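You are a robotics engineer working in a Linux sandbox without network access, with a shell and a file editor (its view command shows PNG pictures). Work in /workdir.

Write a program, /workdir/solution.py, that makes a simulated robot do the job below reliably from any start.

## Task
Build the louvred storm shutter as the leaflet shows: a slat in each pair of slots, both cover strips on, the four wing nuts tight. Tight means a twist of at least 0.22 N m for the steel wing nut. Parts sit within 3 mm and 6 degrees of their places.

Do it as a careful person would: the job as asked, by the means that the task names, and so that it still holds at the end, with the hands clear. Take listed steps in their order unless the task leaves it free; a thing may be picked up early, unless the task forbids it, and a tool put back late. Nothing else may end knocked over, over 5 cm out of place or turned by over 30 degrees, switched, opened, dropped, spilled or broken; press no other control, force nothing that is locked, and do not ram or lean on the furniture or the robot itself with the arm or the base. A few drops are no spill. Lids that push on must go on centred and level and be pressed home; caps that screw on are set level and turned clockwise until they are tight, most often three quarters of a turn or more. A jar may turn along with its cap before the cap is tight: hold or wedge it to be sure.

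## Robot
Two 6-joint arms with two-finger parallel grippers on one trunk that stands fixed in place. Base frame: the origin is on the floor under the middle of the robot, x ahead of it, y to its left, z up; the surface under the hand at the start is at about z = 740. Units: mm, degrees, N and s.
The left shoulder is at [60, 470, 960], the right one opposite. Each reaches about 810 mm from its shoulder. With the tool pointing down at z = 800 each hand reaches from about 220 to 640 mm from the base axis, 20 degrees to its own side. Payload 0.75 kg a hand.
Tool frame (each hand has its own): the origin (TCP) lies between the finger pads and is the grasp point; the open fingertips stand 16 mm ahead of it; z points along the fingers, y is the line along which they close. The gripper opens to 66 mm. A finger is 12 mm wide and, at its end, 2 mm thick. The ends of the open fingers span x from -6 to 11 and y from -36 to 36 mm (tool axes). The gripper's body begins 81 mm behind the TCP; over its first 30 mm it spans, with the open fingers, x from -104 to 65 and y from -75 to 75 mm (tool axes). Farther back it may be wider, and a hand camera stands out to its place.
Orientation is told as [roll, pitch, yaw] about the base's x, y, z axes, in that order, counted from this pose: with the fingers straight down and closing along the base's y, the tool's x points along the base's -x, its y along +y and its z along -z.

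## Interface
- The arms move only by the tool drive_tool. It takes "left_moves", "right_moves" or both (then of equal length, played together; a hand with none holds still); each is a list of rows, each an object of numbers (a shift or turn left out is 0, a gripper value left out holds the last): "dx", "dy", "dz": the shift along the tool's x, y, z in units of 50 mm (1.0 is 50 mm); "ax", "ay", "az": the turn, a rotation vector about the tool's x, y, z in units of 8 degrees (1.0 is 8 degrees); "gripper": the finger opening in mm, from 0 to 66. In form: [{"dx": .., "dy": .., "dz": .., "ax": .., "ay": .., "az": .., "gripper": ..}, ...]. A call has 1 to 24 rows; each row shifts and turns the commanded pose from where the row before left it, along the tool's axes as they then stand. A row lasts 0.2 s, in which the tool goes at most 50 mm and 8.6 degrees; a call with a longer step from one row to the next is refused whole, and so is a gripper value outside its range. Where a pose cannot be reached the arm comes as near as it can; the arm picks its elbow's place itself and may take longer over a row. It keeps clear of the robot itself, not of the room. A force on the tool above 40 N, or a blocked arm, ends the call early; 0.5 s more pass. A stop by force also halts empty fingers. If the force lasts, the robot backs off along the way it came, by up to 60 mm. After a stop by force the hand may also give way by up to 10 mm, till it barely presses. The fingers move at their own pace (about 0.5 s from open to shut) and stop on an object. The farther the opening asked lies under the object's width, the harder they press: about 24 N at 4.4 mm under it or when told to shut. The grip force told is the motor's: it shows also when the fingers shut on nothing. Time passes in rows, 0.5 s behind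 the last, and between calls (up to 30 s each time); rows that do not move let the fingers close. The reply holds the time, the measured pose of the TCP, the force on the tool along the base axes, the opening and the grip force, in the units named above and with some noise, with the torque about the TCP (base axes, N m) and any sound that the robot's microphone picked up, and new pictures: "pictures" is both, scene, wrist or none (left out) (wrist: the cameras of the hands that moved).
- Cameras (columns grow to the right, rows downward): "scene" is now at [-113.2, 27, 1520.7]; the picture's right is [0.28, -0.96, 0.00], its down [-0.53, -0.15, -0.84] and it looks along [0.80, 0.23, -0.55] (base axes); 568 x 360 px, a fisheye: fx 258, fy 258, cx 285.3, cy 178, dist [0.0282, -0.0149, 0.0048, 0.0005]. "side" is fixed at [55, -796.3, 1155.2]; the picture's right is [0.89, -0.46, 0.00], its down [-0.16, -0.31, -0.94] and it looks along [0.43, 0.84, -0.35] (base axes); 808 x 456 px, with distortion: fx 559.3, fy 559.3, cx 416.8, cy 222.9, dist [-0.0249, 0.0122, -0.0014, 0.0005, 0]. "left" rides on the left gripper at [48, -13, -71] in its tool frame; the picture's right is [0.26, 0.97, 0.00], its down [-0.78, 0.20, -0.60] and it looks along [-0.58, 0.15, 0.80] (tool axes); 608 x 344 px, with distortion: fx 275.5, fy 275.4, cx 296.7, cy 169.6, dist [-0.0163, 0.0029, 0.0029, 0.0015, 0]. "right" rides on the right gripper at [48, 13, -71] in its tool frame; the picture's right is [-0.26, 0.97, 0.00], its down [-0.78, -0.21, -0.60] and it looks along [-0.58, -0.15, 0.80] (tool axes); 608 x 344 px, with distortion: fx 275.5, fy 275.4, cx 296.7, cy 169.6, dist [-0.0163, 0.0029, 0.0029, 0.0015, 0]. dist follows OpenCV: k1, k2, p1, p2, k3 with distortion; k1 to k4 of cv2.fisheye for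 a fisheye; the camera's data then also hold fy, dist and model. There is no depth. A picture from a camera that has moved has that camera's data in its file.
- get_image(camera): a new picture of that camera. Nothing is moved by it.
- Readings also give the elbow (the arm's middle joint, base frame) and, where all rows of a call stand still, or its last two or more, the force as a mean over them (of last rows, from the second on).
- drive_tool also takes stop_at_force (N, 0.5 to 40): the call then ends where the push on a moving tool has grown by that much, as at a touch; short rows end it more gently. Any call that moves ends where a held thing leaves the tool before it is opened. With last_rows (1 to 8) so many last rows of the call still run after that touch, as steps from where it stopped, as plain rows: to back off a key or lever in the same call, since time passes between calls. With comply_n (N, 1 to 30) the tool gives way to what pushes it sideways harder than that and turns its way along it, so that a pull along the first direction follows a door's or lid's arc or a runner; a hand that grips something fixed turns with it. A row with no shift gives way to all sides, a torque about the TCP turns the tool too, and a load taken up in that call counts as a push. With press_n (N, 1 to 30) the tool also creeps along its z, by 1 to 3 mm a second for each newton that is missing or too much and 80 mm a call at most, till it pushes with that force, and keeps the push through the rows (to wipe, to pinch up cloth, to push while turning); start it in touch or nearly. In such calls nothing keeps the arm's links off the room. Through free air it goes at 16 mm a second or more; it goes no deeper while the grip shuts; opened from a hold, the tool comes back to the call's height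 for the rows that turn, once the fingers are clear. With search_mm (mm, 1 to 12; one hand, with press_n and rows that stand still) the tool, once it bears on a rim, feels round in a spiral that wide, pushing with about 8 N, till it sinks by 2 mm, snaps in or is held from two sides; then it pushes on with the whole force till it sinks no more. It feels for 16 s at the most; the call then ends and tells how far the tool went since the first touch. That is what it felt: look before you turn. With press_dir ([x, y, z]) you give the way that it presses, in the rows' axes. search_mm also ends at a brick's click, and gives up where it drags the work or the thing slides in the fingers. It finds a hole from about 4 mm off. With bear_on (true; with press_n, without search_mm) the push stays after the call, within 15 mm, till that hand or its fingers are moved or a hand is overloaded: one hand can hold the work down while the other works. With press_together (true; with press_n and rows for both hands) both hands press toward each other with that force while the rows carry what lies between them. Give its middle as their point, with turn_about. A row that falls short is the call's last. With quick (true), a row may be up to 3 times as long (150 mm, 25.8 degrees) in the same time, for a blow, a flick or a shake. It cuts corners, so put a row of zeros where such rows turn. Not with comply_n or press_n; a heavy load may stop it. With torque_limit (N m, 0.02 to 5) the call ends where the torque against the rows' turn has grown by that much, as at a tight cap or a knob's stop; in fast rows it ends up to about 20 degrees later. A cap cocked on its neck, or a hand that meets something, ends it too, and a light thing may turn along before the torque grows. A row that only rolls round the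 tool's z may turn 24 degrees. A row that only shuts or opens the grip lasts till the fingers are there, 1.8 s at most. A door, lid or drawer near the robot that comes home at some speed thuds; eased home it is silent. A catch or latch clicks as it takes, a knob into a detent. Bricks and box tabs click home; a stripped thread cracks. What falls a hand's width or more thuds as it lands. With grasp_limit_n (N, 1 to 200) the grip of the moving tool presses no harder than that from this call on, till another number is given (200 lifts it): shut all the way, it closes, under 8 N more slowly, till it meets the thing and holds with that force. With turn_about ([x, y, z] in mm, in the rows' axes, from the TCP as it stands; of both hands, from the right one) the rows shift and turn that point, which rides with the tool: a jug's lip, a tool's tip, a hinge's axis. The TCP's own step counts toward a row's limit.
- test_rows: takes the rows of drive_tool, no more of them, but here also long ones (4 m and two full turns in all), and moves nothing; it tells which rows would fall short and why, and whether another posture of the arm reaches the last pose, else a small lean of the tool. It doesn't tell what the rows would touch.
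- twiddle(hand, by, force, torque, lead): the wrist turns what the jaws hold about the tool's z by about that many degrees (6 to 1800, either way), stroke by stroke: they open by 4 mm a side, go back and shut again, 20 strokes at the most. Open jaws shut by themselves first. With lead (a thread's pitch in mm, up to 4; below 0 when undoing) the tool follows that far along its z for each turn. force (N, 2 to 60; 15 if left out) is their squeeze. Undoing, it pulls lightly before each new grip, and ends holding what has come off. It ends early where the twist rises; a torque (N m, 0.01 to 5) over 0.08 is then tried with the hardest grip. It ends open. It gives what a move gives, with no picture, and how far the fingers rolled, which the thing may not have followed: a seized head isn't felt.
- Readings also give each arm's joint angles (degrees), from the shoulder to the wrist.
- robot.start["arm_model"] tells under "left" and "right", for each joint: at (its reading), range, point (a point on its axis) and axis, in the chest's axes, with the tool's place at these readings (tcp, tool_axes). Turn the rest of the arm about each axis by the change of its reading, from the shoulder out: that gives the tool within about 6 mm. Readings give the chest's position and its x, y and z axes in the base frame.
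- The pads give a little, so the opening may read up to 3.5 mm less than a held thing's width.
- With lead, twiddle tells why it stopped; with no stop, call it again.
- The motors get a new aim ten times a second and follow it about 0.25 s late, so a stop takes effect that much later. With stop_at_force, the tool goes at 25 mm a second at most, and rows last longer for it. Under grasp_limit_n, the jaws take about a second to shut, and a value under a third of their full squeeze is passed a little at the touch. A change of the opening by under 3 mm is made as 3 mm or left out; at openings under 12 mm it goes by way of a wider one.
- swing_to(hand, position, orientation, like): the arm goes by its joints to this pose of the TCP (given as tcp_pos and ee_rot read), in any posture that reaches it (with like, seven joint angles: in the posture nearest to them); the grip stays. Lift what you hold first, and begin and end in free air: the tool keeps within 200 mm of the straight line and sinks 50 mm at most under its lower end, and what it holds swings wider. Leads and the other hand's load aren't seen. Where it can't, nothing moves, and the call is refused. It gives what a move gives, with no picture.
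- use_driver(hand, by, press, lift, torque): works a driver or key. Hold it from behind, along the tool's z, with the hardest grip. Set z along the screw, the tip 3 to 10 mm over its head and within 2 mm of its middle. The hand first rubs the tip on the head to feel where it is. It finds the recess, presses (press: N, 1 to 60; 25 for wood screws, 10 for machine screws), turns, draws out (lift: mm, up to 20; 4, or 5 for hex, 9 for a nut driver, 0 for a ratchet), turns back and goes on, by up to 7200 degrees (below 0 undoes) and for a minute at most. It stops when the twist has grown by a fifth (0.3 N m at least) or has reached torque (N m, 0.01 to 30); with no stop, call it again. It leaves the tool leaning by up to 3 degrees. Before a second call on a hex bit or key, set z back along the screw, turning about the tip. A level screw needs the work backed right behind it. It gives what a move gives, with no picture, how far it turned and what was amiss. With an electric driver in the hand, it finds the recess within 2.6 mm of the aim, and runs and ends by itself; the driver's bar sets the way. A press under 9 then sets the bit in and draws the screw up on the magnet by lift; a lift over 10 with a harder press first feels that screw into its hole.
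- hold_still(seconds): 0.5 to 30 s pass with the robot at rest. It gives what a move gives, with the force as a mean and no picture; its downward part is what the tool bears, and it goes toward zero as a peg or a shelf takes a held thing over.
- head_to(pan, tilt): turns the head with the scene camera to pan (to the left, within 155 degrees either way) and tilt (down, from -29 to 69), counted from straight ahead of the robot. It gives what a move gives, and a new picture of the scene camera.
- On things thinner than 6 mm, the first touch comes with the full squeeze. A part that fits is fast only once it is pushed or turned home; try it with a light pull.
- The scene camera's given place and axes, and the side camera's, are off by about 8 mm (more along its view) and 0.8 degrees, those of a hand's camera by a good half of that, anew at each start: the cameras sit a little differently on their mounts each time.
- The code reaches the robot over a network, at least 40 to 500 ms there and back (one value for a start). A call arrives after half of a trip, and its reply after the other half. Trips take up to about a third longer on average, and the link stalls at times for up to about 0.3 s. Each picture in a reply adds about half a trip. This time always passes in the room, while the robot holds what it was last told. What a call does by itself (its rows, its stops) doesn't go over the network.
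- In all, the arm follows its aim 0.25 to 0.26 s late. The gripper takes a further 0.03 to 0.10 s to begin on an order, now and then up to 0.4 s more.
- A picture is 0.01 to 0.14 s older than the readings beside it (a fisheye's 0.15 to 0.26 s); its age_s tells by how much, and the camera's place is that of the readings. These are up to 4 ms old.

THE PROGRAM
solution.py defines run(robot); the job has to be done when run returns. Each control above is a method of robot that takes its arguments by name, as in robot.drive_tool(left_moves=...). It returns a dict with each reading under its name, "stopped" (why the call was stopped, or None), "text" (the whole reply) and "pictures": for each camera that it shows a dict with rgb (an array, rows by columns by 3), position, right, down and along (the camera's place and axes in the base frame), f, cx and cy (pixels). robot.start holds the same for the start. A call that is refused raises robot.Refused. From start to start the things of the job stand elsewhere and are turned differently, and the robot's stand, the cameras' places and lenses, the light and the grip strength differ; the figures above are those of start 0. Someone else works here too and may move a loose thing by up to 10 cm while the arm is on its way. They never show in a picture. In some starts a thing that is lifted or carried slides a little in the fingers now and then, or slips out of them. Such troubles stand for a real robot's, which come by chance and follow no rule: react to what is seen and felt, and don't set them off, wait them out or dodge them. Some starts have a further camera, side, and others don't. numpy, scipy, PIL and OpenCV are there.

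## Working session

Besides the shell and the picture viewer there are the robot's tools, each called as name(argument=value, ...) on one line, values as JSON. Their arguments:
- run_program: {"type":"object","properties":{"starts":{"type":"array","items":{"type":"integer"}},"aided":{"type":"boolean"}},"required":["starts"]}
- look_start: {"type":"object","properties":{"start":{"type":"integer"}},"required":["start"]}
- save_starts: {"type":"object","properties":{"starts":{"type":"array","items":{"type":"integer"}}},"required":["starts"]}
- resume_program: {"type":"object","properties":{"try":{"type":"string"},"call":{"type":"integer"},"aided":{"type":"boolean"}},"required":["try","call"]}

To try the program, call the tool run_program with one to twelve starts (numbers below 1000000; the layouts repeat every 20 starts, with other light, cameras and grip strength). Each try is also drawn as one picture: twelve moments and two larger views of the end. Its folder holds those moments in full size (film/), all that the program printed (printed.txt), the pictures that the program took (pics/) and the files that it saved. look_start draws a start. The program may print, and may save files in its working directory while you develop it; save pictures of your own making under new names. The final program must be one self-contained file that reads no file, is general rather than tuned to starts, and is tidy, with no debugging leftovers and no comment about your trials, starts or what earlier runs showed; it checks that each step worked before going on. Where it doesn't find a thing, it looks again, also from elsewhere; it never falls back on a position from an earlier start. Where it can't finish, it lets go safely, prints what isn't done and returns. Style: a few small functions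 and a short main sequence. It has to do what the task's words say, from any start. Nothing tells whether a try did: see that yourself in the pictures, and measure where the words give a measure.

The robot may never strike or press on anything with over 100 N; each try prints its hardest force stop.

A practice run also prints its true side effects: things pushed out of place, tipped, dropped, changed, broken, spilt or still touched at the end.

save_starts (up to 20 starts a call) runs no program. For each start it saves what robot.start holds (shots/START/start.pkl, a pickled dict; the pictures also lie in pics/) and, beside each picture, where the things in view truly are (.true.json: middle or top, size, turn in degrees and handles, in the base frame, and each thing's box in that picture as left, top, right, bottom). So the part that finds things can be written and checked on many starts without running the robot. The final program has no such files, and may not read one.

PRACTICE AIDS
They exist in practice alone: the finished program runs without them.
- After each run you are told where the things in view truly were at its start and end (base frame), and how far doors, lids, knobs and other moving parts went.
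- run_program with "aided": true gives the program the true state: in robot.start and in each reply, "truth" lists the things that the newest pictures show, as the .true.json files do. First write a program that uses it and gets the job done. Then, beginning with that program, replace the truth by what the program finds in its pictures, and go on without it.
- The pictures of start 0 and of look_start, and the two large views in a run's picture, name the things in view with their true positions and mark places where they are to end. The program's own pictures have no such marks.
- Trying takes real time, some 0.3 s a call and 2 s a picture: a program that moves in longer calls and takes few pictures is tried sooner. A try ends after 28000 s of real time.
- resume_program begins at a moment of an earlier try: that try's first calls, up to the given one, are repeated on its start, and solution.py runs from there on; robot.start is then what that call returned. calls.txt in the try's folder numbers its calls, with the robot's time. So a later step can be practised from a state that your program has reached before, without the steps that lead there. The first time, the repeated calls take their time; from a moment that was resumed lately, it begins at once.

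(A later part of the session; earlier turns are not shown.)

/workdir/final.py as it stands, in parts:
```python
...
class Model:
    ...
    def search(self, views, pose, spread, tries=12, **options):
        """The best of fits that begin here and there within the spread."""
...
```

```bash
cd /workdir; grep -h -B1 "cannot go on" runs/0[23]*/log.txt | grep SHORT | cut -c1-260; awk -F'[][]' '$2>=1326 && $2<=1338' runs/034_start33/trace.txt | cut -c1-200; awk -F'[][]' '$2>=1136 && $2<=1141' runs/034_start35/trace.txt | cut -c1-200; awk -F'[][]' '$2>=1346 && $2<=1351' runs/034_start36/trace.txt | cut -c1-200; awk -F'[][]' '$2>=1321 && $2<=1336' runs/034_start33/log.txt | cut -c1-200; cat runs/034*/trace.txt | python -c "
import sys,re,numpy as np
Q=np.array([re.search(r' q\[(.*?)\]',l)[1].split() for l in sys.stdin],float); print(Q.min(0),Q.max(0)); print(np.sort(Q[:,2])[:30])"
```

```text
[1328] l n2 g13.5 q[-71.43 50.76 56.91 0.02 66.42 -1.13] e[-0.35 -0.64 0.35 0.31 -0.78 -0.19] p[-199.6 -30. 74.6] low58 F[-0.2 0. 0.9] M[0.01, 0.0, 0.01] o13.3
[1329] l n3 gNone q[-71.41 53.47 57.69 0.02 62.64 -1.11] e[-0.12 -0.69 -0.33 0.45 -0.35 -0.38] p[-198.8 -31.3 44.6] low28 F[ 0.1 -0.6 0.4] M[0.04, 0.03, -0.04] o13.3
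[1330] l n6 gNone q[-71.41 55.69 57.86 0.02 60.54 -1.11] e[-0.05 -0.91 -0.05 0.43 0.25 -0.35] p[-199.1 -30.5 22.1] low5 F[-1.2 5.8 7.2] M[-0.16, 0.41, -0.23] o13.3
[1331] l n1 gNone q[-71.41 55.72 57.86 0.02 60.21 -1.12] e[-0.01 -0.98 -0.01 0.48 0.03 -0.45] p[-198.8 -31.5 21.9] low5 F[-1. 4.9 5. ] M[-0.16, 0.32, -0.17] o13.3
[1332] l n1 gNone q[-71.41 55.72 57.86 0.02 60.21 -1.12] e[ 0. -1.08 -0.01 0.57 -0.01 -0.55] p[-198.8 -31.5 21.9] low5 F[-0.6 4.3 5.1] M[-0.16, 0.34, -0.23] o13.3
[1333] l n1 gNone q[-71.42 55.75 57.82 0.02 60.24 -1.12] e[-0. -1.16 -0.05 0.67 0.01 -0.65] p[-198.8 -31.6 21.9] low5 F[-0.7 4.8 6.4] M[-0.16, 0.37, -0.18] o13.3
[1334] l n1 gNone q[-71.42 55.76 57.82 0.02 60.23 -1.12] e[ 0. -1.25 -0.01 0.77 -0.02 -0.75] p[-198.8 -31.6 21.8] low5 F[-1.2 5. 6.7] M[-0.19, 0.4, -0.23] o13.3
[1335] l n1 gNone q[-71.42 55.78 57.77 0.02 60.25 -1.12] e[-0. -1.33 -0.05 0.87 0.02 -0.85] p[-198.8 -31.7 21.8] low5 F[-1. 5.3 6.9] M[-0.2, 0.36, -0.21] o13.3
[1337] l n7 gNone q[-71.42 49.18 54.2 -0.11 71.51 -1.08] e[ 0. 1.88 0.91 -0.17 -0.68 0.16] p[-200.1 -29.2 103.4] low87 F[ 0.2 0.4 -1.5] M[0.0, 0.0, 0.03] o13.3
[1338] l n8 gNone q[-62.09 6.55 100.87 0.49 99.53 -5.09] e[-0.26 2.14 -0.6 -0.02 -0.64 0.76] p[-246.6 261.9 242.1] low227 F[ 0.8 -1.8 0.1] M[-0.08, -0.01, -0.02] o13.3
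[1136] l n23 gNone q[-39.33 65.5 28.51 -10.11 87.45 97.37] e[-0.23 -1.04 0.8 0.1 -0.47 -0.85] p[105.8 117.3 73.6] low56 F[-3.3 0.8 2.4] M[-0.09, 0.0, 0.05] o15.1
[1137] l n2 g54 q[-39.29 65.36 28.96 -10.09 87.33 97.95] e[-0.19 -1.18 1.25 0.12 -0.58 -0.26] p[105.4 118.3 72.7] low55 F[-2.5 2.4 1.9] M[-0.02, -0.07, 0.03] o54.2
[1140] l n4 gNone q[-45.2 48.87 53.29 7.06 68.11 3.72] e[ 0.33 0.77 1.75 -0.22 -0.79 -0.1 ] p[102.8 116. 113.5] low93 F[-0.3 0. -1.9] M[0.0, -0.05, 0.02] o65.9
[1141] l n8 gNone q[-61.77 5.48 100.73 1.48 99.55 4.51] e[ 0.91 0.99 -0.34 0.07 -0.46 0.24] p[-193.1 266. 247.4] low232 F[ 0.9 -1.4 -0.9] M[-0.05, -0.03, -0.03] o65.9
[1346] r n2 g54 q[ 34.07 45.26 67.66 -0.28 67.9 126.78] e[-0.01 0.61 -0.29 -0.35 0.1 -0.64] p[ 108.1 -123.9 72.3] low56 F[ 2.3 2.3 -1. ] M[0.01, 0.04, 0.01] o54.4
[1350] r n4 gNone q[ 32.95 42.14 64.92 2.03 74.87 -101.94] e[ 0.17 0.92 0.46 -0.09 -0.12 -0.24] p[ 107.1 -127.5 114.9] low98 F[ 0.4 0.9 -1.9] M[0.05, -0.02, 0.04] o65.6
[1351] r n19 gNone q[-18.9 -24.91 104.86 -0.64 95.16 0.44] e[ 1.43 0.47 -0.52 -0.48 0.01 0.21] p[-104. -499.9 370.6] low354 F[0.8 0.1 1.2] M[-0.03, 0.0, -0.01] o65.6
[1321] checkpoint step11 1321
[1327] last look wing nut [-0.47  0.24 -0.   -0.    0.   -0.03] 73 0.85 0.92 grip [-16.63   0.     3.5    0.    -7.    -0.  ] 1.47
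[1330] down [-0.4   0.7  -2.22 -0.26 -0.01 -0.03] [-1.2  5.8  7.2]
[1336] SHORT left : [150.1, 203.0, 1079.0]
[1336] FAILED fit_nut (-108, 120) the left arm is stopped: it cannot go on
[1336] checkpoint presurvey2 1336
[ -76.77  -38.06   15.55 -144.86   17.74 -168.29] [ 74.82  70.42 156.82 141.84 120.67 171.03]
[15.55 20.59 20.99 20.99 21.02 21.06 21.2  21.28 21.33 21.49 21.53 21.55
 21.55 21.64 21.8  21.81 21.97 21.98 22.   22.15 22.19 22.21 22.22 22.37
 22.39 22.39 22.44 22.48 22.57 22.59]
```

```bash
cd /workdir; wc -l src/*.py; cat src/a_base.py src/b_parts.py src/c_vision.py
```

```text
   87 src/a_base.py
   69 src/b_parts.py
  215 src/c_vision.py
  248 src/d_arm.py
  113 src/e_calib.py
  197 src/f_bench.py
  225 src/g_handling.py
  229 src/h_steps.py
   67 src/z_main.py
 1450 total
import copy
import functools
import itertools
from collections import namedtuple

import cv2
import numpy as np
from numpy.linalg import inv, norm
from scipy.optimize import least_squares


class Failed(Exception):
    """A step did not work."""


# ---------------------------------------------------------------- geometry

X, Y, Z = np.eye(3)


def shift(x=0.0, y=0.0, z=0.0):
    pose = np.eye(4)
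    pose[:3, 3] = x, y, z
    return pose


def turn(vector):
    """The pose that turns by a rotation vector, in degrees."""
    pose = np.eye(4)
    pose[:3, :3] = cv2.Rodrigues(np.radians(np.asarray(vector, float)))[0]
    return pose


def twist(six):
    return shift(*six[:3]) @ turn(six[3:])


def untwist(pose):
    """The shift and the rotation vector of a pose."""
    r = pose[:3, :3]
    sine = np.array([r[2, 1] - r[1, 2], r[0, 2] - r[2, 0], r[1, 0] - r[0, 1]]) / 2
    angle = np.arctan2(norm(sine), (np.trace(r) - 1) / 2)
    vector = sine / np.sinc(angle / np.pi) if angle < 3 else cv2.Rodrigues(r.copy())[0].ravel()
    return np.r_[pose[:3, 3], np.degrees(vector)]


def apply(pose, points):
    return np.asarray(points, float) @ pose[:3, :3].T + pose[:3, 3]


def between(a, b, part):
    return a @ twist(untwist(inv(a) @ b) * part)


def unit(vectors):
    return vectors / (norm(vectors, axis=-1, keepdims=True) + 1e-9)


def heading(vector):
    return np.degrees(np.arctan2(vector[1], vector[0]))


def wrap(angle, period=360):
    return (angle + period / 2) % period - period / 2


def grid(low, high, step):
    axes = [np.linspace(a, b, int(np.ceil((b - a) / step)) + 1) for a, b in zip(low, high)]
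    return np.stack(np.meshgrid(*axes, indexing="ij"), -1).reshape(-1, len(axes))


def cloud(boxes, step=16):
    return np.concatenate([grid(low, high, step) for low, high in boxes])


def gap(points, things):
    """The least distance from points to things, each a pose and its boxes (low corner, high corner)."""
    least = np.inf
    for pose, boxes in things:
        local = apply(inv(pose), points)
        for low, high in boxes:
            least = min(least, np.square(np.maximum(low - local, local - high).clip(0)).sum(1).min())
    return np.sqrt(least)


DOWN = turn(180 * Y)
RANDOM = np.random.default_rng(0)


# ---------------------------------------------------------------- the parts
# The world's origin lies on the table under the middle of the shutter frame: x ahead, y to the left, z up.

TABLE = 740
FRAME_TOP = 43.3
FRAME_BARS = [((90, -184, 0), (126, 184, FRAME_TOP)), ((-126, -184, 0), (-90, 184, FRAME_TOP)),
              ((-126, 158, 0), (126, 184, FRAME_TOP)), ((-126, -184, 0), (126, -158, FRAME_TOP))]
NUT_HALF = np.array([((3.5, -5, 0), (7, 5, 12)), ((-5, 3.5, 0), (5, 7, 12)), ((7, -2, 8), (19, 2, 13)), ((14, -2, 13), (18, 2, 19))])
NUT_BOXES = [*NUT_HALF, *np.sort(NUT_HALF * (-1, -1, 1), axis=1)]
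SLOTS = [126 - 36 * i for i in range(8)]
STRIP_TOP, STUD_TOP = 55.3, 63.5
STRIPS = (108, -108)
STUDS = [(x, y) for x in STRIPS for y in (120, -120)]
LEAFLET_BOXES = [((0.46 * z - 8, -216, z), (210, 216, z + 35)) for z in range(0, 280, 35)]
BEHIND_THE_FRAME = (shift(185) @ turn(25 * Y), [((0, -280, 0), (200, 280, 320))])
TEAL, WHITE, YELLOW, STEEL = (-1, 0.6, 0.4), (0.3, 0.3, 0.4), (0.5, 0.5, -1), (-0.5, 0, 1)


def frame_edges():
    top, edges = FRAME_TOP, []
    for s in (1, -1):
        edges += [((126 * s, -184, top), (126 * s, 184, top), Z, s * X), ((-126, 184 * s, top), (126, 184 * s, top), Z, s * Y),
                  ((126 * s, -140, 0), (126 * s, 140, 0), -Z, s * X), ((-80, 184 * s, 0), (80, 184 * s, 0), -Z, s * Y),
                  ((-90, 158.1 * s, top), (90, 158.1 * s, top), Z, -s * Y), ((-90, 158.1 * s, 0), (90, 158.1 * s, 0), -Z, -s * Y),
                  ((90 * s, -158, 0), (90 * s, 158, 0), -Z, -s * X)]
        tooth = 158
        for y in SLOTS:
            left, right = y - 12.7, y - 25.6
            edges += [((90 * s, tooth, top), (90 * s, left, top), Z, -s * X),
                      ((100.2 * s, left, top), (100.2 * s, right, top), Z, -s * X),
                      ((90 * s, left, top), (100.2 * s, left, top), Z, -Y)]
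            tooth = right
    return edges


def box_edges(low, high):
    edges = []
    for axis in range(3):
        i, j = (axis + 1) % 3, (axis + 2) % 3
        for side_i, side_j in ((1, 1), (1, -1), (-1, 1), (-1, -1)):
            first, second = side_i * np.eye(3)[i], side_j * np.eye(3)[j]
            start = np.where(first + second > 0, high, low)
            edges.append((start, np.where(np.eye(3)[axis], high, start), first, second))
    return edges


def ring_edges(middle, radius, angles=range(0, 360, 30)):
    """The rim of a level disc or, with a radius below zero, of a hole."""
    rays = [turn(angle * Z)[:3, :2].T for angle in angles]
    return [(middle + radius * out - along, middle + radius * out + along, Z, out) for out, along in rays]


def strip_edges():
    return box_edges((-184, -18, 0), (184, 18, 12)) + ring_edges(12 * Z + 120 * X, -4.6) + ring_edges(12 * Z - 120 * X, -4.6)


def nut_edges():
    flanks = [a + b for a in (0, 180) for b in range(30, 151, 20)]
    edges = ring_edges(12 * Z, -4.15) + ring_edges(12 * Z, 7.2, flanks) + [(a, b, -up, out) for a, b, up, out in ring_edges(0 * Z, 8.6, flanks)]
    for angle in flanks:
        out, before, after = (turn((angle + by) * Z)[:3, 0] for by in (0, -15, 15))
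        edges += [(8.6 * out + Z, 7.3 * out + 11 * Z, before + 0.13 * Z, after + 0.13 * Z)]
    for s in (1, -1):
        wing = np.array([(7.3, 0, 12.7), (11, 0, 17.5), (16.5, 0, 20), (19.3, 0, 17.5), (19, 0, 13.5), (11, 0, 4.3)]) * (s, 1, 1)
        edges += [(a + 1.75 * out, b + 1.75 * out, np.cross(b - a, s * Y), out) for a, b in zip(wing, wing[1:]) for out in (Y, -Y)]
        edges += [(wing[3] - 2 * Y, wing[3] + 2 * Y, Z + s * X, s * X)]
    return edges


# ---------------------------------------------------------------- pictures

# A fitted pose; how many edge points bear it out, their share along the part's worse axis and in all; how firmly they fix it.
Fit = namedtuple("Fit", "pose hits share overall information")
Match = namedtuple("Match", "points indices pixels normals weights")


class View:
    """A picture, with the pose of its camera in the world."""

    def __init__(self, picture, pose):
        self.lens, self.pose = picture, pose
        self.rgb = cv2.GaussianBlur(picture["rgb"].astype(np.float32), (0, 0), 0.7)
        self.height, self.width = self.rgb.shape[:2]
        soft = cv2.GaussianBlur(self.rgb, (0, 0), 1.2)
        most, least = soft.max(2), soft.min(2)
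        black = ((most < 85) & (most - least < 0.3 * most + 2)).astype(np.uint8)
        block = np.ones((5, 5))
        self.covered = cv2.dilate(cv2.morphologyEx(black, cv2.MORPH_OPEN, block), block)

    def moved(self, by):
        view = copy.copy(self)
        view.pose = by @ self.pose
        return view

    def project(self, points):
        """Pixels of world points; what lies far out of view lands outside the picture."""
        p, lens, k = apply(inv(self.pose), points), self.lens, self.lens["dist"]
        x, y = (p[..., i] / np.maximum(p[..., 2], 1e-3) for i in (0, 1))
        r2 = x * x + y * y + 1e-12
        if lens["model"] == "fisheye":
            t = np.arctan(np.sqrt(r2))
            gain = t * (1 + k[0] * t**2 + k[1] * t**4 + k[2] * t**6 + k[3] * t**8) / np.sqrt(r2)
            u, v = x * gain, y * gain
        else:
            near = r2 < 4
            r2 = np.minimum(r2, 4)
            gain = 1 + k[0] * r2 + k[1] * r2**2 + k[4] * r2**3
            u = x * gain + near * (2 * k[2] * x * y + k[3] * (r2 + 2 * x * x))
            v = y * gain + near * (2 * k[3] * x * y + k[2] * (r2 + 2 * y * y))
        return np.stack([u * lens["f"] + lens["cx"], v * lens["fy"] + lens["cy"]], -1).clip(-5e3, 5e3)

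    def inside(self, pixels, margin=3):
        return np.all((pixels > margin) & (pixels < np.array([self.width, self.height]) - 1 - margin), -1)

    def shows(self, point):
        pixel = self.project(point)
        return self.inside(pixel) and not self.covered[int(pixel[1]), int(pixel[0])]

    def outline(self, things, scale=1.0):
        """The shape of things, each a pose and its boxes, in the picture shrunk by scale."""
        mask = np.zeros((round(self.height * scale), round(self.width * scale)), np.uint8)
        for pose, boxes in things:
            for low, high in boxes:
                points = apply(pose, grid(low, high, 10))
                local = apply(inv(self.pose), points)
                points = points[(local[:, 2] > 3) & (abs(local[:, :2]).max(1) < 2 * local[:, 2])]
                if len(points) > 2:
                    corners = np.round(((self.project(points) + 0.5) * scale - 0.5) * 16).astype(np.int32)
                    cv2.fillConvexPoly(mask, cv2.convexHull(corners), 1, cv2.LINE_8, 4)
        return mask

    def against_table(self):
        """How much bluer and how much brighter than the brown table each pixel is, as logarithms."""
        red, green, blue = np.moveaxis(np.log(self.rgb + 5), 2, 0)
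        brown = (self.covered == 0) & (blue < red - 0.2) & (green < red - 0.15)
        return [image - (np.median(image[brown]) if brown.any() else 0) for image in (blue - red, green)]


def sample(image, pixels):
    u, v = pixels[..., 0].astype(np.float32), pixels[..., 1].astype(np.float32)
    return cv2.remap(image, u, v, cv2.INTER_LINEAR, borderMode=cv2.BORDER_REPLICATE)


def told_pose(picture):
    """The camera's pose in the base frame, as the picture tells it."""
    u, _, vt = np.linalg.svd(np.c_[picture["right"], picture["down"], picture["along"]])
    pose = shift(*picture["position"])
    pose[:3, :3] = u @ vt
    return pose


def hidden(eye, points, boxes):
    """Which points a box (low corner, high corner) hides from the eye."""
    ray = points - eye + 1e-9
    low, high = np.moveaxis(np.array(boxes, float), 1, 0)[:, :, None]
    a, b = (low + 0.8 - eye) / ray, (high - 0.8 - eye) / ray
    enter, leave = np.minimum(a, b).max(2), np.maximum(a, b).min(2)
    return ((enter < leave) & (enter < 1) & (enter > 0)).any(0)


class Model:
    """A part as points on its edges, each with the edge's direction and the normals of its two faces.
    The radius rounds the edges; on a part with shine, an edge of the wrong colour still counts that much."""

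    def __init__(self, edges, boxes, colour, step=4, radius=0, shine=0):
        rows = []
        for a, b, *normals in np.array(edges, float):
            length = norm(b - a)
            count = max(1, round(length / step))
            trim = min(2.0, 0.3 * length) / length
            parts = np.linspace(trim, 1 - trim, count) if count > 1 else [0.5]
            rows += [[a + (b - a) * t, (b - a) / length, *unit(np.array(normals))] for t in parts]
        self.points, self.along, self.first, self.second = np.moveaxis(np.array(rows), 1, 0)
        self.crosswise = abs(self.along[:, 0]) < 0.7
        self.boxes, self.colour, self.radius, self.shine = boxes, np.array(colour, np.float32), radius, shine

    def visible(self, view, pose, screens=()):
        """Which edge points are in view, where they show on the part, and the direction that leads into their brighter face."""
        eye = apply(inv(pose), view.pose[:3, 3])
        sight = unit(eye - self.points)
        facing = np.array([(sight * n).sum(1) for n in (self.first, self.second)])
        points = self.points + self.radius * (unit(abs(facing[1:].T) * self.first + abs(facing[:1].T) * self.second) - self.first - self.second)
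        world = apply(pose, points)
        seen = (facing.max(0) > 0.1) & view.inside(view.project(world))
        for screen_pose, boxes in [(pose, self.boxes), *screens]:
            seen[seen] = ~hidden(apply(inv(screen_pose), view.pose[:3, 3]), apply(inv(screen_pose), world[seen]), boxes)
        light = np.where(facing > 0.03, [self.first @ pose[2, :3], self.second @ pose[2, :3]], -9)
        seen &= abs(light[0] - light[1]) > 0.3
        first_wins = (light[0] > light[1])[:, None]
        own, other = np.where(first_wins, self.first, self.second), np.where(first_wins, self.second, self.first)
        return seen, points, own * (own * other).sum(1, keepdims=True) - other

    def insight(self, eye):
        """How much each edge point moves across the line of sight as the part shifts and turns, mm for mm."""
        sight = eye - self.points
        across = np.cross(sight, self.along) / np.square(sight).sum(1, keepdims=True)
        levers = np.sqrt(np.square(self.points).mean(0).sum() - np.square(self.points).mean(0))
        return np.c_[across, np.cross(self.points, across) / levers]

    def match(self, view, pose, reach, screens=()):
        """The edge points in view, each with its index and the pixel, normal and weight of an edge within reach pixels."""
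        seen, points, inward = self.visible(view, pose, screens)
        points = points[seen]
        if not len(points):
            return Match(points, np.zeros(0, int), points[:, :2], points[:, :2], np.zeros(0))
        pixels = view.project(apply(pose, points))
        along = unit(view.project(apply(pose, points + 0.3 * self.along[seen])) - pixels)
        normal = along[:, ::-1] * [-1, 1]
        normal *= np.sign(((view.project(apply(pose, points + 0.3 * inward[seen])) - pixels) * normal).sum(1))[:, None]
        steps = np.arange(-reach - 1, reach + 1.01, 0.5)
        line = pixels[:, None] + steps[:, None] * normal[:, None]
        profile = sum(sample(view.rgb, line + k * along[:, None]) for k in (-1, 0, 1)) / 3
        slope, steps = profile[:, 2:] - profile[:, :-2], steps[1:-1]
        strength = np.clip(6 * slope @ self.colour, self.shine * norm(slope, axis=2), norm(slope, axis=2))
        covered = sample(view.covered, line)[:, 1:-1] > 0
        peak = (strength >= np.roll(strength, 1, 1)) & (strength > np.roll(strength, -1, 1)) & (strength > 3) & ~covered
        peak[:, [0, -1]] = False
        score = np.sqrt(strength) * peak * np.exp(-0.5 * (steps / reach) ** 2)
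        row, best = np.arange(len(points)), score.argmax(1).clip(1, len(steps) - 2)
        a, b, c = (strength[row, best + k] for k in (-1, 0, 1))
        offset = steps[best] + 0.5 * np.clip(0.5 * (a - c) / np.minimum(a - 2 * b + c, -1e-6), -0.5, 0.5)
        weight, free = np.minimum(b / 12, 1) * (score[row, best] > 0), ~covered[:, len(steps) // 2]
        return Match(points[free], np.flatnonzero(seen)[free], (pixels + offset[:, None] * normal)[free], normal[free], weight[free])

    def fit(self, views, pose, spread, reaches=(12, 8, 5, 3, 2.5), screens=(), about=np.eye(4), nudge=np.zeros(6)):
        """The pose that lays the edges on the pictures; spread is how far each freedom of the frame about may be off."""
        prior, moved = 1 / np.square(np.asarray(spread, float) + 1e-4), twist(nudge)
        start, back = pose @ about, inv(about)
        for reach in reaches:
            matches = [self.match(view, start @ moved @ back, reach, screens) for view in views]
            index, weight = np.concatenate([m.indices for m in matches]), np.concatenate([m.weights for m in matches])

            def misfit(by):
                return np.concatenate([((v.project(apply(start @ by @ back, m.points)) - m.pixels) * m.normals).sum(1) for v, m in zip(views, matches)])

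            error = misfit(moved)
            slopes = np.stack([(misfit(moved @ twist(0.01 * e)) - error) / 0.01 for e in np.eye(6)], 1)
            for _ in range(3):
                weighted = slopes.T * weight / (1 + (4 * error / reach) ** 2) ** 2
                information = weighted @ slopes
                pull = weighted @ error + prior * untwist(moved)
                moved = moved @ twist(-np.linalg.solve(information + np.diag(prior), pull))
                error = misfit(moved)
        pixels_per_mm = max(view.lens["f"] / norm(view.pose[:3, 3] - pose[:3, 3]) for view in views)
        hit, crosswise = (abs(error) < 0.8 + 0.5 * pixels_per_mm) & (weight > 0), self.crosswise[index]
        share = min(hit[crosswise == way].sum() / max((crosswise == way).sum(), 10) for way in set(self.crosswise))
        return Fit(start @ moved @ back, hit.sum(), share, hit.sum() / max(len(hit), 20), information)

    def search(self, views, pose, spread, tries=12, **options):
        """The best of fits that begin here and there within the spread."""
        nudges = np.random.default_rng(0).normal(size=(tries, 6)) * spread
        best = self.fit(views, pose, spread, **options)
        for nudge in nudges:
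            if best.share > 0.88:
                break
            best = max(best, self.fit(views, pose, spread, nudge=nudge, **options), key=lambda fit: fit.hits * (fit.share + 0.2))
        return best


def mosaic(views, images, low, high, z, step):
    """Images of the views laid on the level plane z, rows along x and columns along y; near views count most."""
    x, y = np.meshgrid(np.arange(low[0], high[0], step), np.arange(low[1], high[1], step), indexing="ij")
    places, total, weights = np.stack([x, y, np.full(x.shape, z)], -1), 0, 1e-6
    for view, image in zip(views, images):
        pixels = view.project(places)
        weight = view.inside(pixels, 0) * (sample(view.covered, pixels) == 0) * (300 / norm(places - view.pose[:3, 3], axis=2)) ** 4
        total, weights = total + weight * sample(np.float32(image), pixels), weights + weight
    return np.float32(total / weights)


def best_places(image, template, angles):
    """The peaks (score, row and column, angle) at which the template covers the image, the best first."""
    size, best, turned = int(np.hypot(*template.shape)) | 1, np.full(image.shape, -1e9), np.zeros(image.shape)
    for angle in angles:
        matrix = cv2.getRotationMatrix2D(((template.shape[1] - 1) / 2, (template.shape[0] - 1) / 2), float(angle), 1)
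        matrix[:, 2] += (size - np.array(template.shape[::-1])) / 2
        cover = cv2.filter2D(image, -1, cv2.warpAffine(template, matrix, (size, size)), borderType=cv2.BORDER_CONSTANT)
        turned[cover > best] = angle
        best = np.maximum(best, cover)
    peaks = np.argwhere(best >= cv2.dilate(best, np.ones((13, 13))))
    found = [(best[tuple(p)] / template.clip(0).sum(), p, turned[tuple(p)]) for p in peaks]
    return sorted(found, key=lambda peak: -peak[0])
```

```bash
cd /workdir; cat src/d_arm.py src/e_calib.py
```

```text
# ---------------------------------------------------------------- the arms

UPPER_ARM, UPPER_ARM_SET, FOREARM, HAND = 305.85, 11.22, 300.05, 199.7
LOWEST, HIGHEST = np.array([-120, -60, 23, -150, 16, -172]), np.array([120, 69.5, 165, 150, 121, 172])
HAND_BODY = [((-22, -76, -102), (22, 76, -72)), ((20, -25, -94), (66, 25, -66)),
             ((-110, -24, -155), (-30, 24, -92)), ((-38, -32, -230), (25, 32, -100))]
BODY_POINTS = cloud(HAND_BODY)
FOREARM_BOX = ((-35, -35, -FOREARM), (35, 35, 20))
STAND = [((-300, -480, -220), (132, 480, -122)), ((-80, -80, -122), (80, 80, 60)),
         ((-300, 300, -122), (30, 640, 800)), ((-300, -640, -122), (30, -300, 800))]
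FINGERTIP = DOWN @ shift(-3.5, 0, -16)
CRUISE = 100


def finger_boxes(opening, solid=True):
    """The tapering fingers as a stack of boxes, or as the cross-sections at which these begin."""
    depths, boxes = (16, 16, 12, 8, 4, 0, -5, -12, -25, -40, -72), []
    for front, back in zip(depths, depths[1:]):
        low, high, thick = (np.interp(-back, (-16, 12, 40, 72), v) for v in ((-1.5, -12, -23, -33), (8.5, 16, 24, 33), (2, 15, 27, 27)))
        boxes += [((low, y, back), (high, y + thick, front if solid else back)) for y in (opening / 2, -opening / 2 - thick)]
    return boxes


@functools.lru_cache(None)
def finger_points(opening):
    return cloud(finger_boxes(opening, False), 12)


def forward(q):
    """The tool's pose, seen from the shoulder, at six joint angles."""
    elbow = turn(q[0] * Z) @ turn((q[1] + UPPER_ARM_SET) * Y) @ shift(z=UPPER_ARM)
    wrist = elbow @ turn((q[2] - UPPER_ARM_SET) * Y) @ shift(z=FOREARM)
    return wrist @ turn(q[3] * Z) @ turn(q[4] * Y) @ turn(q[5] * Z) @ shift(z=HAND)


def inverse(pose):
    """The joint angles, elbow up, for a pose seen from the shoulder; the arm stretches where it is too short."""
    wrist = pose[:3, 3] - HAND * pose[:3, 2]
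    d = norm(wrist)
    slope = np.degrees(np.arccos(wrist[2] / d))
    upper = slope - np.degrees(np.arccos(min(1, (UPPER_ARM**2 + d * d - FOREARM**2) / (2 * UPPER_ARM * d))))
    fore = slope + np.degrees(np.arccos(min(1, (FOREARM**2 + d * d - UPPER_ARM**2) / (2 * FOREARM * d))))
    r = (turn(heading(wrist) * Z) @ turn(fore * Y)).T @ pose
    return np.array([heading(wrist), upper - UPPER_ARM_SET, fore - upper + UPPER_ARM_SET,
                     heading(r[:2, 2]), np.degrees(np.arccos(np.clip(r[2, 2], -1, 1))), heading((-r[2, 0], r[2, 1]))])


def sag(q):
    """How far the arm's weight bends each joint from its command."""
    angles = np.radians([q[1] + UPPER_ARM_SET, q[1] + q[2], q[3], q[4]])
    (upper, fore, roll, pitch), cosine = np.sin(angles), np.cos(angles)
    return np.array([0, 1.06 * upper + 0.52 * fore, 0.7 * fore, -0.45 * roll * pitch * fore,
                     0.4 * (cosine[2] * cosine[3] * fore + pitch * cosine[1]), 0])


def drag(q):
    """How far friction makes each joint trail its command."""
    return np.array([0.33, 0.28 + 0.36 * sag(q)[1], 0.38, 0.17, 0.15, 0.23])


class Arm:
    """One arm, commanded by joint angles. Its true pose is the reading corrected by base, zero and mount."""

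    def __init__(self, robot, name):
        self.robot, self.name = robot, name
        self.side = 1 if name == "left" else -1
        self.shoulder = shift(60, 470 * self.side, 960)
        self.base, self.zero = self.shoulder, np.zeros(6)
        self.other, self.load, self.held, self.leaflet = None, None, None, BEHIND_THE_FRAME
        self.read(robot.start)
        self.lens = View(robot.start["pictures"][name], None)
        self.mount = inv(self.shoulder @ forward(self.q)) @ told_pose(self.lens.lens)
        self.command = self.q - sag(self.q)
        self.rest_posture = np.array([20 * self.side, -25, 105, 0, 95, 0.0])

    def read(self, reply):
        self.reply = reply
        roll, pitch, yaw = reply[self.name + "_ee_rot"]
        told = shift(*reply[self.name + "_tcp_pos"]) @ turn(yaw * Z) @ turn(pitch * Y) @ turn(roll * X) @ DOWN
        self.q = inverse(inv(self.shoulder) @ told)
        self.opening, self.grip_force = reply[self.name + "_opening"], reply[self.name + "_grip_force"]
        self.force = np.array(reply[self.name + "_contact_force"])
        self.torque = reply[self.name + "_moment"][2]
        if self.load:
            self.load.pose = self.pose @ self.held

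    def take_in(self, reply):
        """Reads both arms, and notices a part that has left the fingers."""
        for arm in (self, self.other):
            arm.read(reply)
        for arm in (self, self.other):
            if arm.load and arm.opening < 1:
                name, arm.load = arm.load.kind.name, None
                note("DROP", name, arm.name, arm.pose[:3, 3])
                raise Failed(f"the {name} has slipped out of the fingers")

    def pose_at(self, q):
        return self.base @ forward(q + self.zero)

    def joints_for(self, pose):
        return inverse(inv(self.base) @ pose) - self.zero

    @property
    def pose(self):
        return self.pose_at(self.q)

    def slack(self, pose):
        """The degrees left to the nearest joint limit at this pose; below zero it is out of reach."""
        q = self.joints_for(pose)
        return min((q - LOWEST).min(), (HIGHEST - q).min())

    def send(self, commands, gripper=None, **options):
        """Plays joint commands, one to a row. A torque_limit ends them early, and so does a nut that turns in the fingers."""
        poses = [forward(c) for c in [self.command, *commands]]
        steps = [untwist(inv(a) @ b) / np.repeat([50, 8], 3) for a, b in zip(poses, poses[1:])]
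        rows = [dict(zip(("dx", "dy", "dz", "ax", "ay", "az"), step.tolist())) for step in steps]
        if gripper is not None:
            rows[0]["gripper"] = float(gripper)
        for i in range(0, len(rows), 24):
            reply = self.robot.drive_tool(**{self.name + "_moves": rows[i:i + 24]}, **options)
            trouble = reply["stopped"] or ("as far as the arm can" in reply["text"] and "it cannot go on")
            self.read(reply)
            self.command = self.q - sag(self.q) if trouble else commands[:i + 24][-1]
            self.take_in(reply)
            if trouble and not self.load and ("torque" in trouble or "held thing" in trouble):
                return
            if trouble:
                note("SHORT", self.name, self.reply["text"][self.reply["text"].find("as far as") - 60:][:200])
                raise Failed(f"the {self.name} arm is stopped: {trouble}")

    def follow(self, path, **options):
        """Runs through joint angles, each commanded ahead by the sag and the friction that it will meet."""
        rows, before, last = [], self.q, self.command
        for q in np.clip(path, LOWEST - 2, HIGHEST + 2):
            command = q - sag(q) + drag(q) * np.tanh((q - before) / 0.05)
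            for count in itertools.count(1):
                part = np.linspace(last, command, count + 1)
                steps = np.array([untwist(inv(forward(a)) @ forward(b)) for a, b in zip(part, part[1:])])
                if norm(steps[:, :3], axis=1).max() < 48 and norm(steps[:, 3:], axis=1).max() < 8.4:
                    break
            rows, before, last = [*rows, *part[1:]], q, command
        self.send(rows, **options)

    def line(self, *poses, step=10):
        """Goes straight from pose to pose, by step mm a row."""
        path = []
        for start, end in zip([self.pose, *poses], poses):
            way = untwist(inv(start) @ end)
            count = int(max(norm(way[:3]) / step, norm(way[3:]) / min(step, 8))) + 1
            path += [self.joints_for(between(start, end, (i + 1) / count)) for i in range(count)]
        self.follow(path)

    def miss(self, pose, points, ahead=np.zeros(3)):
        """How far these points of the tool are from where they would be at a pose; the way ahead counts less."""
        errors = apply(self.pose, points) - apply(pose, points)
        return norm(errors - 0.7 * np.outer(errors @ ahead, ahead), axis=1).max()

    def settle(self, pose, tolerance, points=((0, 0, 12),), ahead=np.zeros(3), tries=14):
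        """Nudges each joint across its friction until these points of the tool are within tolerance."""
        target, boost = self.joints_for(pose), np.zeros(6)
        for _ in range(tries):
            if self.miss(pose, points, ahead) < tolerance:
                return True
            before, error = self.q, target - self.q
            way, active = np.sign(error), abs(error) > [0.06, 0.06, 0.1, 0.15, 0.15, 0.15]
            self.send([np.where(active, target + (drag(target) + boost) * way, before) - sag(target)])
            moved = active & ((self.q - before) * way > 0.1)
            self.command = self.command + 0.5 * moved * (self.q - sag(target) + drag(target) * way - self.command)
            boost = np.where(active & ~moved, boost + 0.1, 0)
        return self.miss(pose, points, ahead) < tolerance

    def grip(self, opening, **options):
        self.send([self.command] * 2, gripper=opening, **options)
        return self.opening

    def open(self):
        if self.opening < 60:
            self.grip(66)

    def rest(self):
        self.take_in(self.robot.hold_still(seconds=0.5))

    def look(self):
        self.rest()
        view = View(self.robot.get_image(camera=self.name)["pictures"][self.name], self.pose @ self.mount)
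        view.covered &= cv2.dilate(view.outline([(self.pose, finger_boxes(self.opening)), *self.other.shape()]), np.ones((17, 17)))
        return view

    def forearm(self, q):
        return self.pose_at(q) @ inv(turn(q[3] * Z) @ turn(q[4] * Y) @ turn(q[5] * Z) @ shift(z=HAND))

    def forearm_points(self, q):
        return apply(self.forearm(q), cloud([FOREARM_BOX], 70))

    def shape(self):
        """The hand and the forearm as they stand."""
        return [(self.pose, HAND_BODY + finger_boxes(self.opening)), (self.forearm(self.q), [FOREARM_BOX])]

    def points(self, pose):
        """Points of the hand, and of what it holds, with the tool at this pose."""
        load = [apply(self.held, self.load.kind.cloud)] if self.load else []
        return apply(pose, np.concatenate([BODY_POINTS, finger_points(round(self.opening)), *load]))

    def tall_things(self):
        load = [(self.other.load.pose, self.other.load.kind.boxes)] if self.other.load else []
        return [self.leaflet, (self.base, STAND), (self.other.base, STAND), *self.other.shape(), *load]

    def room(self, q, things):
        """The arm's distance from these things in this posture; none unless it is above all that lies on the table."""
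        points = self.points(self.pose_at(q))
        return gap(np.r_[points, self.forearm_points(q)], things) if points[:, 2].min() > CRUISE - 10 else 0

    def raised(self, pose):
        """The posture at, or straight above, this pose in which the hand may travel."""
        rise = max(0, CRUISE - self.points(pose)[:, 2].min())
        return self.joints_for(shift(z=rise) @ pose).clip(LOWEST, HIGHEST)

    def route(self, start, goal):
        """Postures by way of which the hand gets freely from one to the other."""
        things, random = self.tall_things(), np.random.default_rng(0)
        least = np.clip(min(self.room(start, things), self.room(goal, things)) - 1, 3, 18)
        for trial in range(300):
            vias = [start + (goal - start) * part for part in np.sort(random.uniform(0, 1, min(trial, 1 + trial % 2)))]
            vias = [(q + min(1, trial / 30) * random.normal((0, -15, -5, 0, 0, 0), (12, 10, 15, 15, 15, 5)) - (0, 6, 0, 0, 0, 0)).clip(LOWEST, HIGHEST) for q in vias]
            legs = [np.linspace(a, b, int(abs(b - a).max() / 3) + 3)[1:] for a, b in zip([start, *vias], [*vias, goal])]
            if all(self.room(q, things) > (18 if trial < 100 else least) for q in random.permutation(np.concatenate(legs)[:-1])):
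                return [*vias, goal]
        raise Failed(f"the {self.name} arm finds no free way")

    def travel(self, pose):
        """Goes up, over and down to a pose; an empty other hand gets out of the way first."""
        if not self.other.load and pose is not None:
            self.other.park()
        if not self.load and self.grip_force > 5 and self.opening > 1:
            self.grip(min(66, self.opening + 12))
        start = self.raised(self.pose)
        if abs(start - self.q).max() > 1:
            self.line(self.pose_at(start), step=15)
        for q in self.route(start, self.rest_posture if pose is None else self.raised(pose)):
            self.follow([q])
        if pose is not None and self.points(pose)[:, 2].min() < CRUISE:
            self.line(pose, step=15)

    def park(self):
        if abs(self.q - self.rest_posture).max() > 5:
            self.travel(None)


# ---------------------------------------------------------------- calibration on the frame

FRAME = Model(frame_edges(), FRAME_BARS, TEAL)
FREE = (50, 50, 50, 10, 10, 10)


def is_teal(rgb):
    return (rgb @ np.float32(TEAL) > 0.25 * rgb[..., 1] + 2).astype(np.float32)


def find_frame(robot):
    """A view of the head camera, and the frame's pose in the base frame that it shows."""
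    for pan, tilt in ((0, 52), (20, 60), (-20, 42)):
        picture = robot.head_to(pan=pan, tilt=tilt)["pictures"]["scene"]
        view = View(picture, told_pose(picture))
        low, step = np.array([100, -600]), 4
        teal = mosaic([view], [is_teal(view.rgb)], low, (900, 600), TABLE + 30, step)
        ring = np.ones((252 // step, 368 // step), np.float32)
        ring[12:-12, 10:-10] = -0.3
        score, middle, yaw = best_places(teal, ring, range(-40, 41, 2))[0]
        if score > 0.5:
            rough = shift(*(low + step * middle), TABLE) @ turn(yaw * Z)
            return view, FRAME.fit([view], rough, (20, 20, 0, 0, 0, 3), (4, 3, 2, 2)).pose
    raise Failed("the frame is not to be seen")


def find_leaflet(view, frame):
    """The room that the leaflet takes up."""
    low, step = frame[:2, 3] + (140, -400), 4
    pale = mosaic([view], [np.sign(view.against_table()[0] - 0.16) * (1 - is_teal(view.rgb))], low, low + (200, 800), TABLE, step)
    foot = np.pad(np.ones((3, 416 // step), np.float32), ((3, 0), (4, 4)), constant_values=-1)
    score, middle, yaw = best_places(pale, foot, range(-24, 25))[0]
    pose = inv(frame) @ shift(*(low + step * middle), TABLE) @ turn(yaw * Z)
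    note("leaflet", untwist(pose)[[0, 1, 5]], score)
    return (pose, LEAFLET_BOXES) if score > 0.7 else BEHIND_THE_FRAME


def frame_in(view):
    """The frame's fit in a hand camera's picture whose pose may be several degrees off."""
    small = cv2.resize(view.rgb, None, fx=0.25, fy=0.25, interpolation=cv2.INTER_AREA)
    free = cv2.resize(view.covered, small.shape[1::-1], interpolation=cv2.INTER_NEAREST) == 0
    teal, best = np.pad((2 * is_teal(small) - 1) * free, 12), (-np.inf, None)
    for roll in (-6, -3, 0, 3, 6):
        rolled = view.pose @ turn(roll * Z) @ inv(view.pose)
        _, score, _, place = cv2.minMaxLoc(cv2.matchTemplate(teal, np.float32(view.outline([(rolled, FRAME_BARS)], 0.25)), cv2.TM_CCORR))
        if score > best[0]:
            pan, tilt = np.degrees((np.array(place) - 12) * 3.6 / view.lens["f"])
            best = (score, view.pose @ turn((-tilt, pan, 0)) @ inv(view.pose) @ rolled)
    return FRAME.fit([view], best[1], FREE, (14, 10, 7, 5, 3, 2.5, 2.5))


def calibration_postures(arm, count):
    """Postures, as unlike each other as can be, in which the hand's camera has a good view of the frame."""
    random, lens, things, found = np.random.default_rng(0), arm.lens, arm.tall_things(), []
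    while len(found) < 120:
        roll, pitch, yaw = random.uniform((-50, -35, -130), (50, 40, 130))
        pose = shift(*random.uniform((-260, -300, 130), (20, 300, 270))) @ turn(yaw * Z) @ turn(pitch * Y) @ turn(roll * X) @ DOWN
        lens.pose = pose @ arm.mount
        if arm.slack(pose) > 6 and lens.pose[2, 3] > 170 and arm.room(arm.joints_for(pose), things) > 35:
            pixels = lens.project(FRAME.points[::8])
            if (lens.inside(pixels) & (sample(lens.covered, pixels[None])[0] == 0)).mean() > 0.5:
                found.append(arm.joints_for(pose))
    found = np.array(found)
    scaled, chosen = found / found.std(0), [0]
    while len(chosen) < count:
        chosen.append(norm(scaled[:, None] - scaled[chosen], axis=2).min(1).argmax())
    rest, order = [found[i] for i in chosen], [arm.q]
    while rest:
        order.append(rest.pop(int(np.argmin([abs(q - order[-1]).max() for q in rest]))))
    return order[1:]


def solve_calibration(arm, sightings, base, mount):
    """Fits the arm's base, joint zeros and camera mount to sightings (joints, view, fit); returns their misfits."""
    spread = np.repeat([20, 2, 3, 4, 0.5], [3, 3, 6, 3, 3])
    floor = np.diag(np.repeat([0.3, 0.05], 3) ** 2)
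    cameras = [inv(fit.pose) @ view.pose for _, view, fit in sightings]
    weights = []
    for camera, (_, _, fit) in zip(cameras, sightings):
        carry = np.stack([untwist(inv(camera) @ twist(1e-3 * e) @ camera) * 1e3 for e in np.eye(6)], 1)
        doubt = carry @ inv(fit.information + 1e-4 * np.eye(6)) @ carry.T
        weights.append(np.linalg.cholesky(inv(doubt + floor)).T)

    def misfit(x):
        arm.base, arm.zero, arm.mount = base @ twist(x[:6]), x[6:12], mount @ twist(x[12:])
        errors = [w @ untwist(inv(arm.pose_at(s[0]) @ arm.mount) @ camera) for s, camera, w in zip(sightings, cameras, weights)]
        return np.concatenate([*errors, x / spread])

    solution = least_squares(misfit, np.zeros(18), loss="soft_l1", x_scale=spread, ftol=1e-4)
    return norm(misfit(solution.x)[:-18].reshape(-1, 6), axis=1)


def calibrate(arm):
    """Finds where the hand truly is, from views of the frame in many postures."""
    base, mount, shots = arm.base, arm.mount, []
    for q in calibration_postures(arm, 16):
        arm.travel(arm.pose_at(q))
        view = arm.look()
        shots.append((arm.q, view))
    for sight in (frame_in, frame_in, lambda view: FRAME.fit([view], np.eye(4), FREE, (4, 2.5, 2))):
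        sightings = [(q, view, sight(view)) for q, view in shots]
        good = [s for s in sightings if s[2].share > 0.5 and s[2].hits > 100]
        if len(good) < 3:
            raise Failed(f"the {arm.name} hand's camera does not find the frame")
        misfits = solve_calibration(arm, good, base, mount)
        for q, view in shots:
            view.pose = arm.pose_at(q) @ arm.mount
        note("calib", arm.name, len(good), np.median(misfits), misfits.max())
    note(arm.zero, untwist(inv(base) @ arm.base), untwist(inv(mount) @ arm.mount))
    if np.median(misfits) > 4 or len(good) < 8:
        raise Failed(f"the {arm.name} arm's views of the frame do not agree")
```

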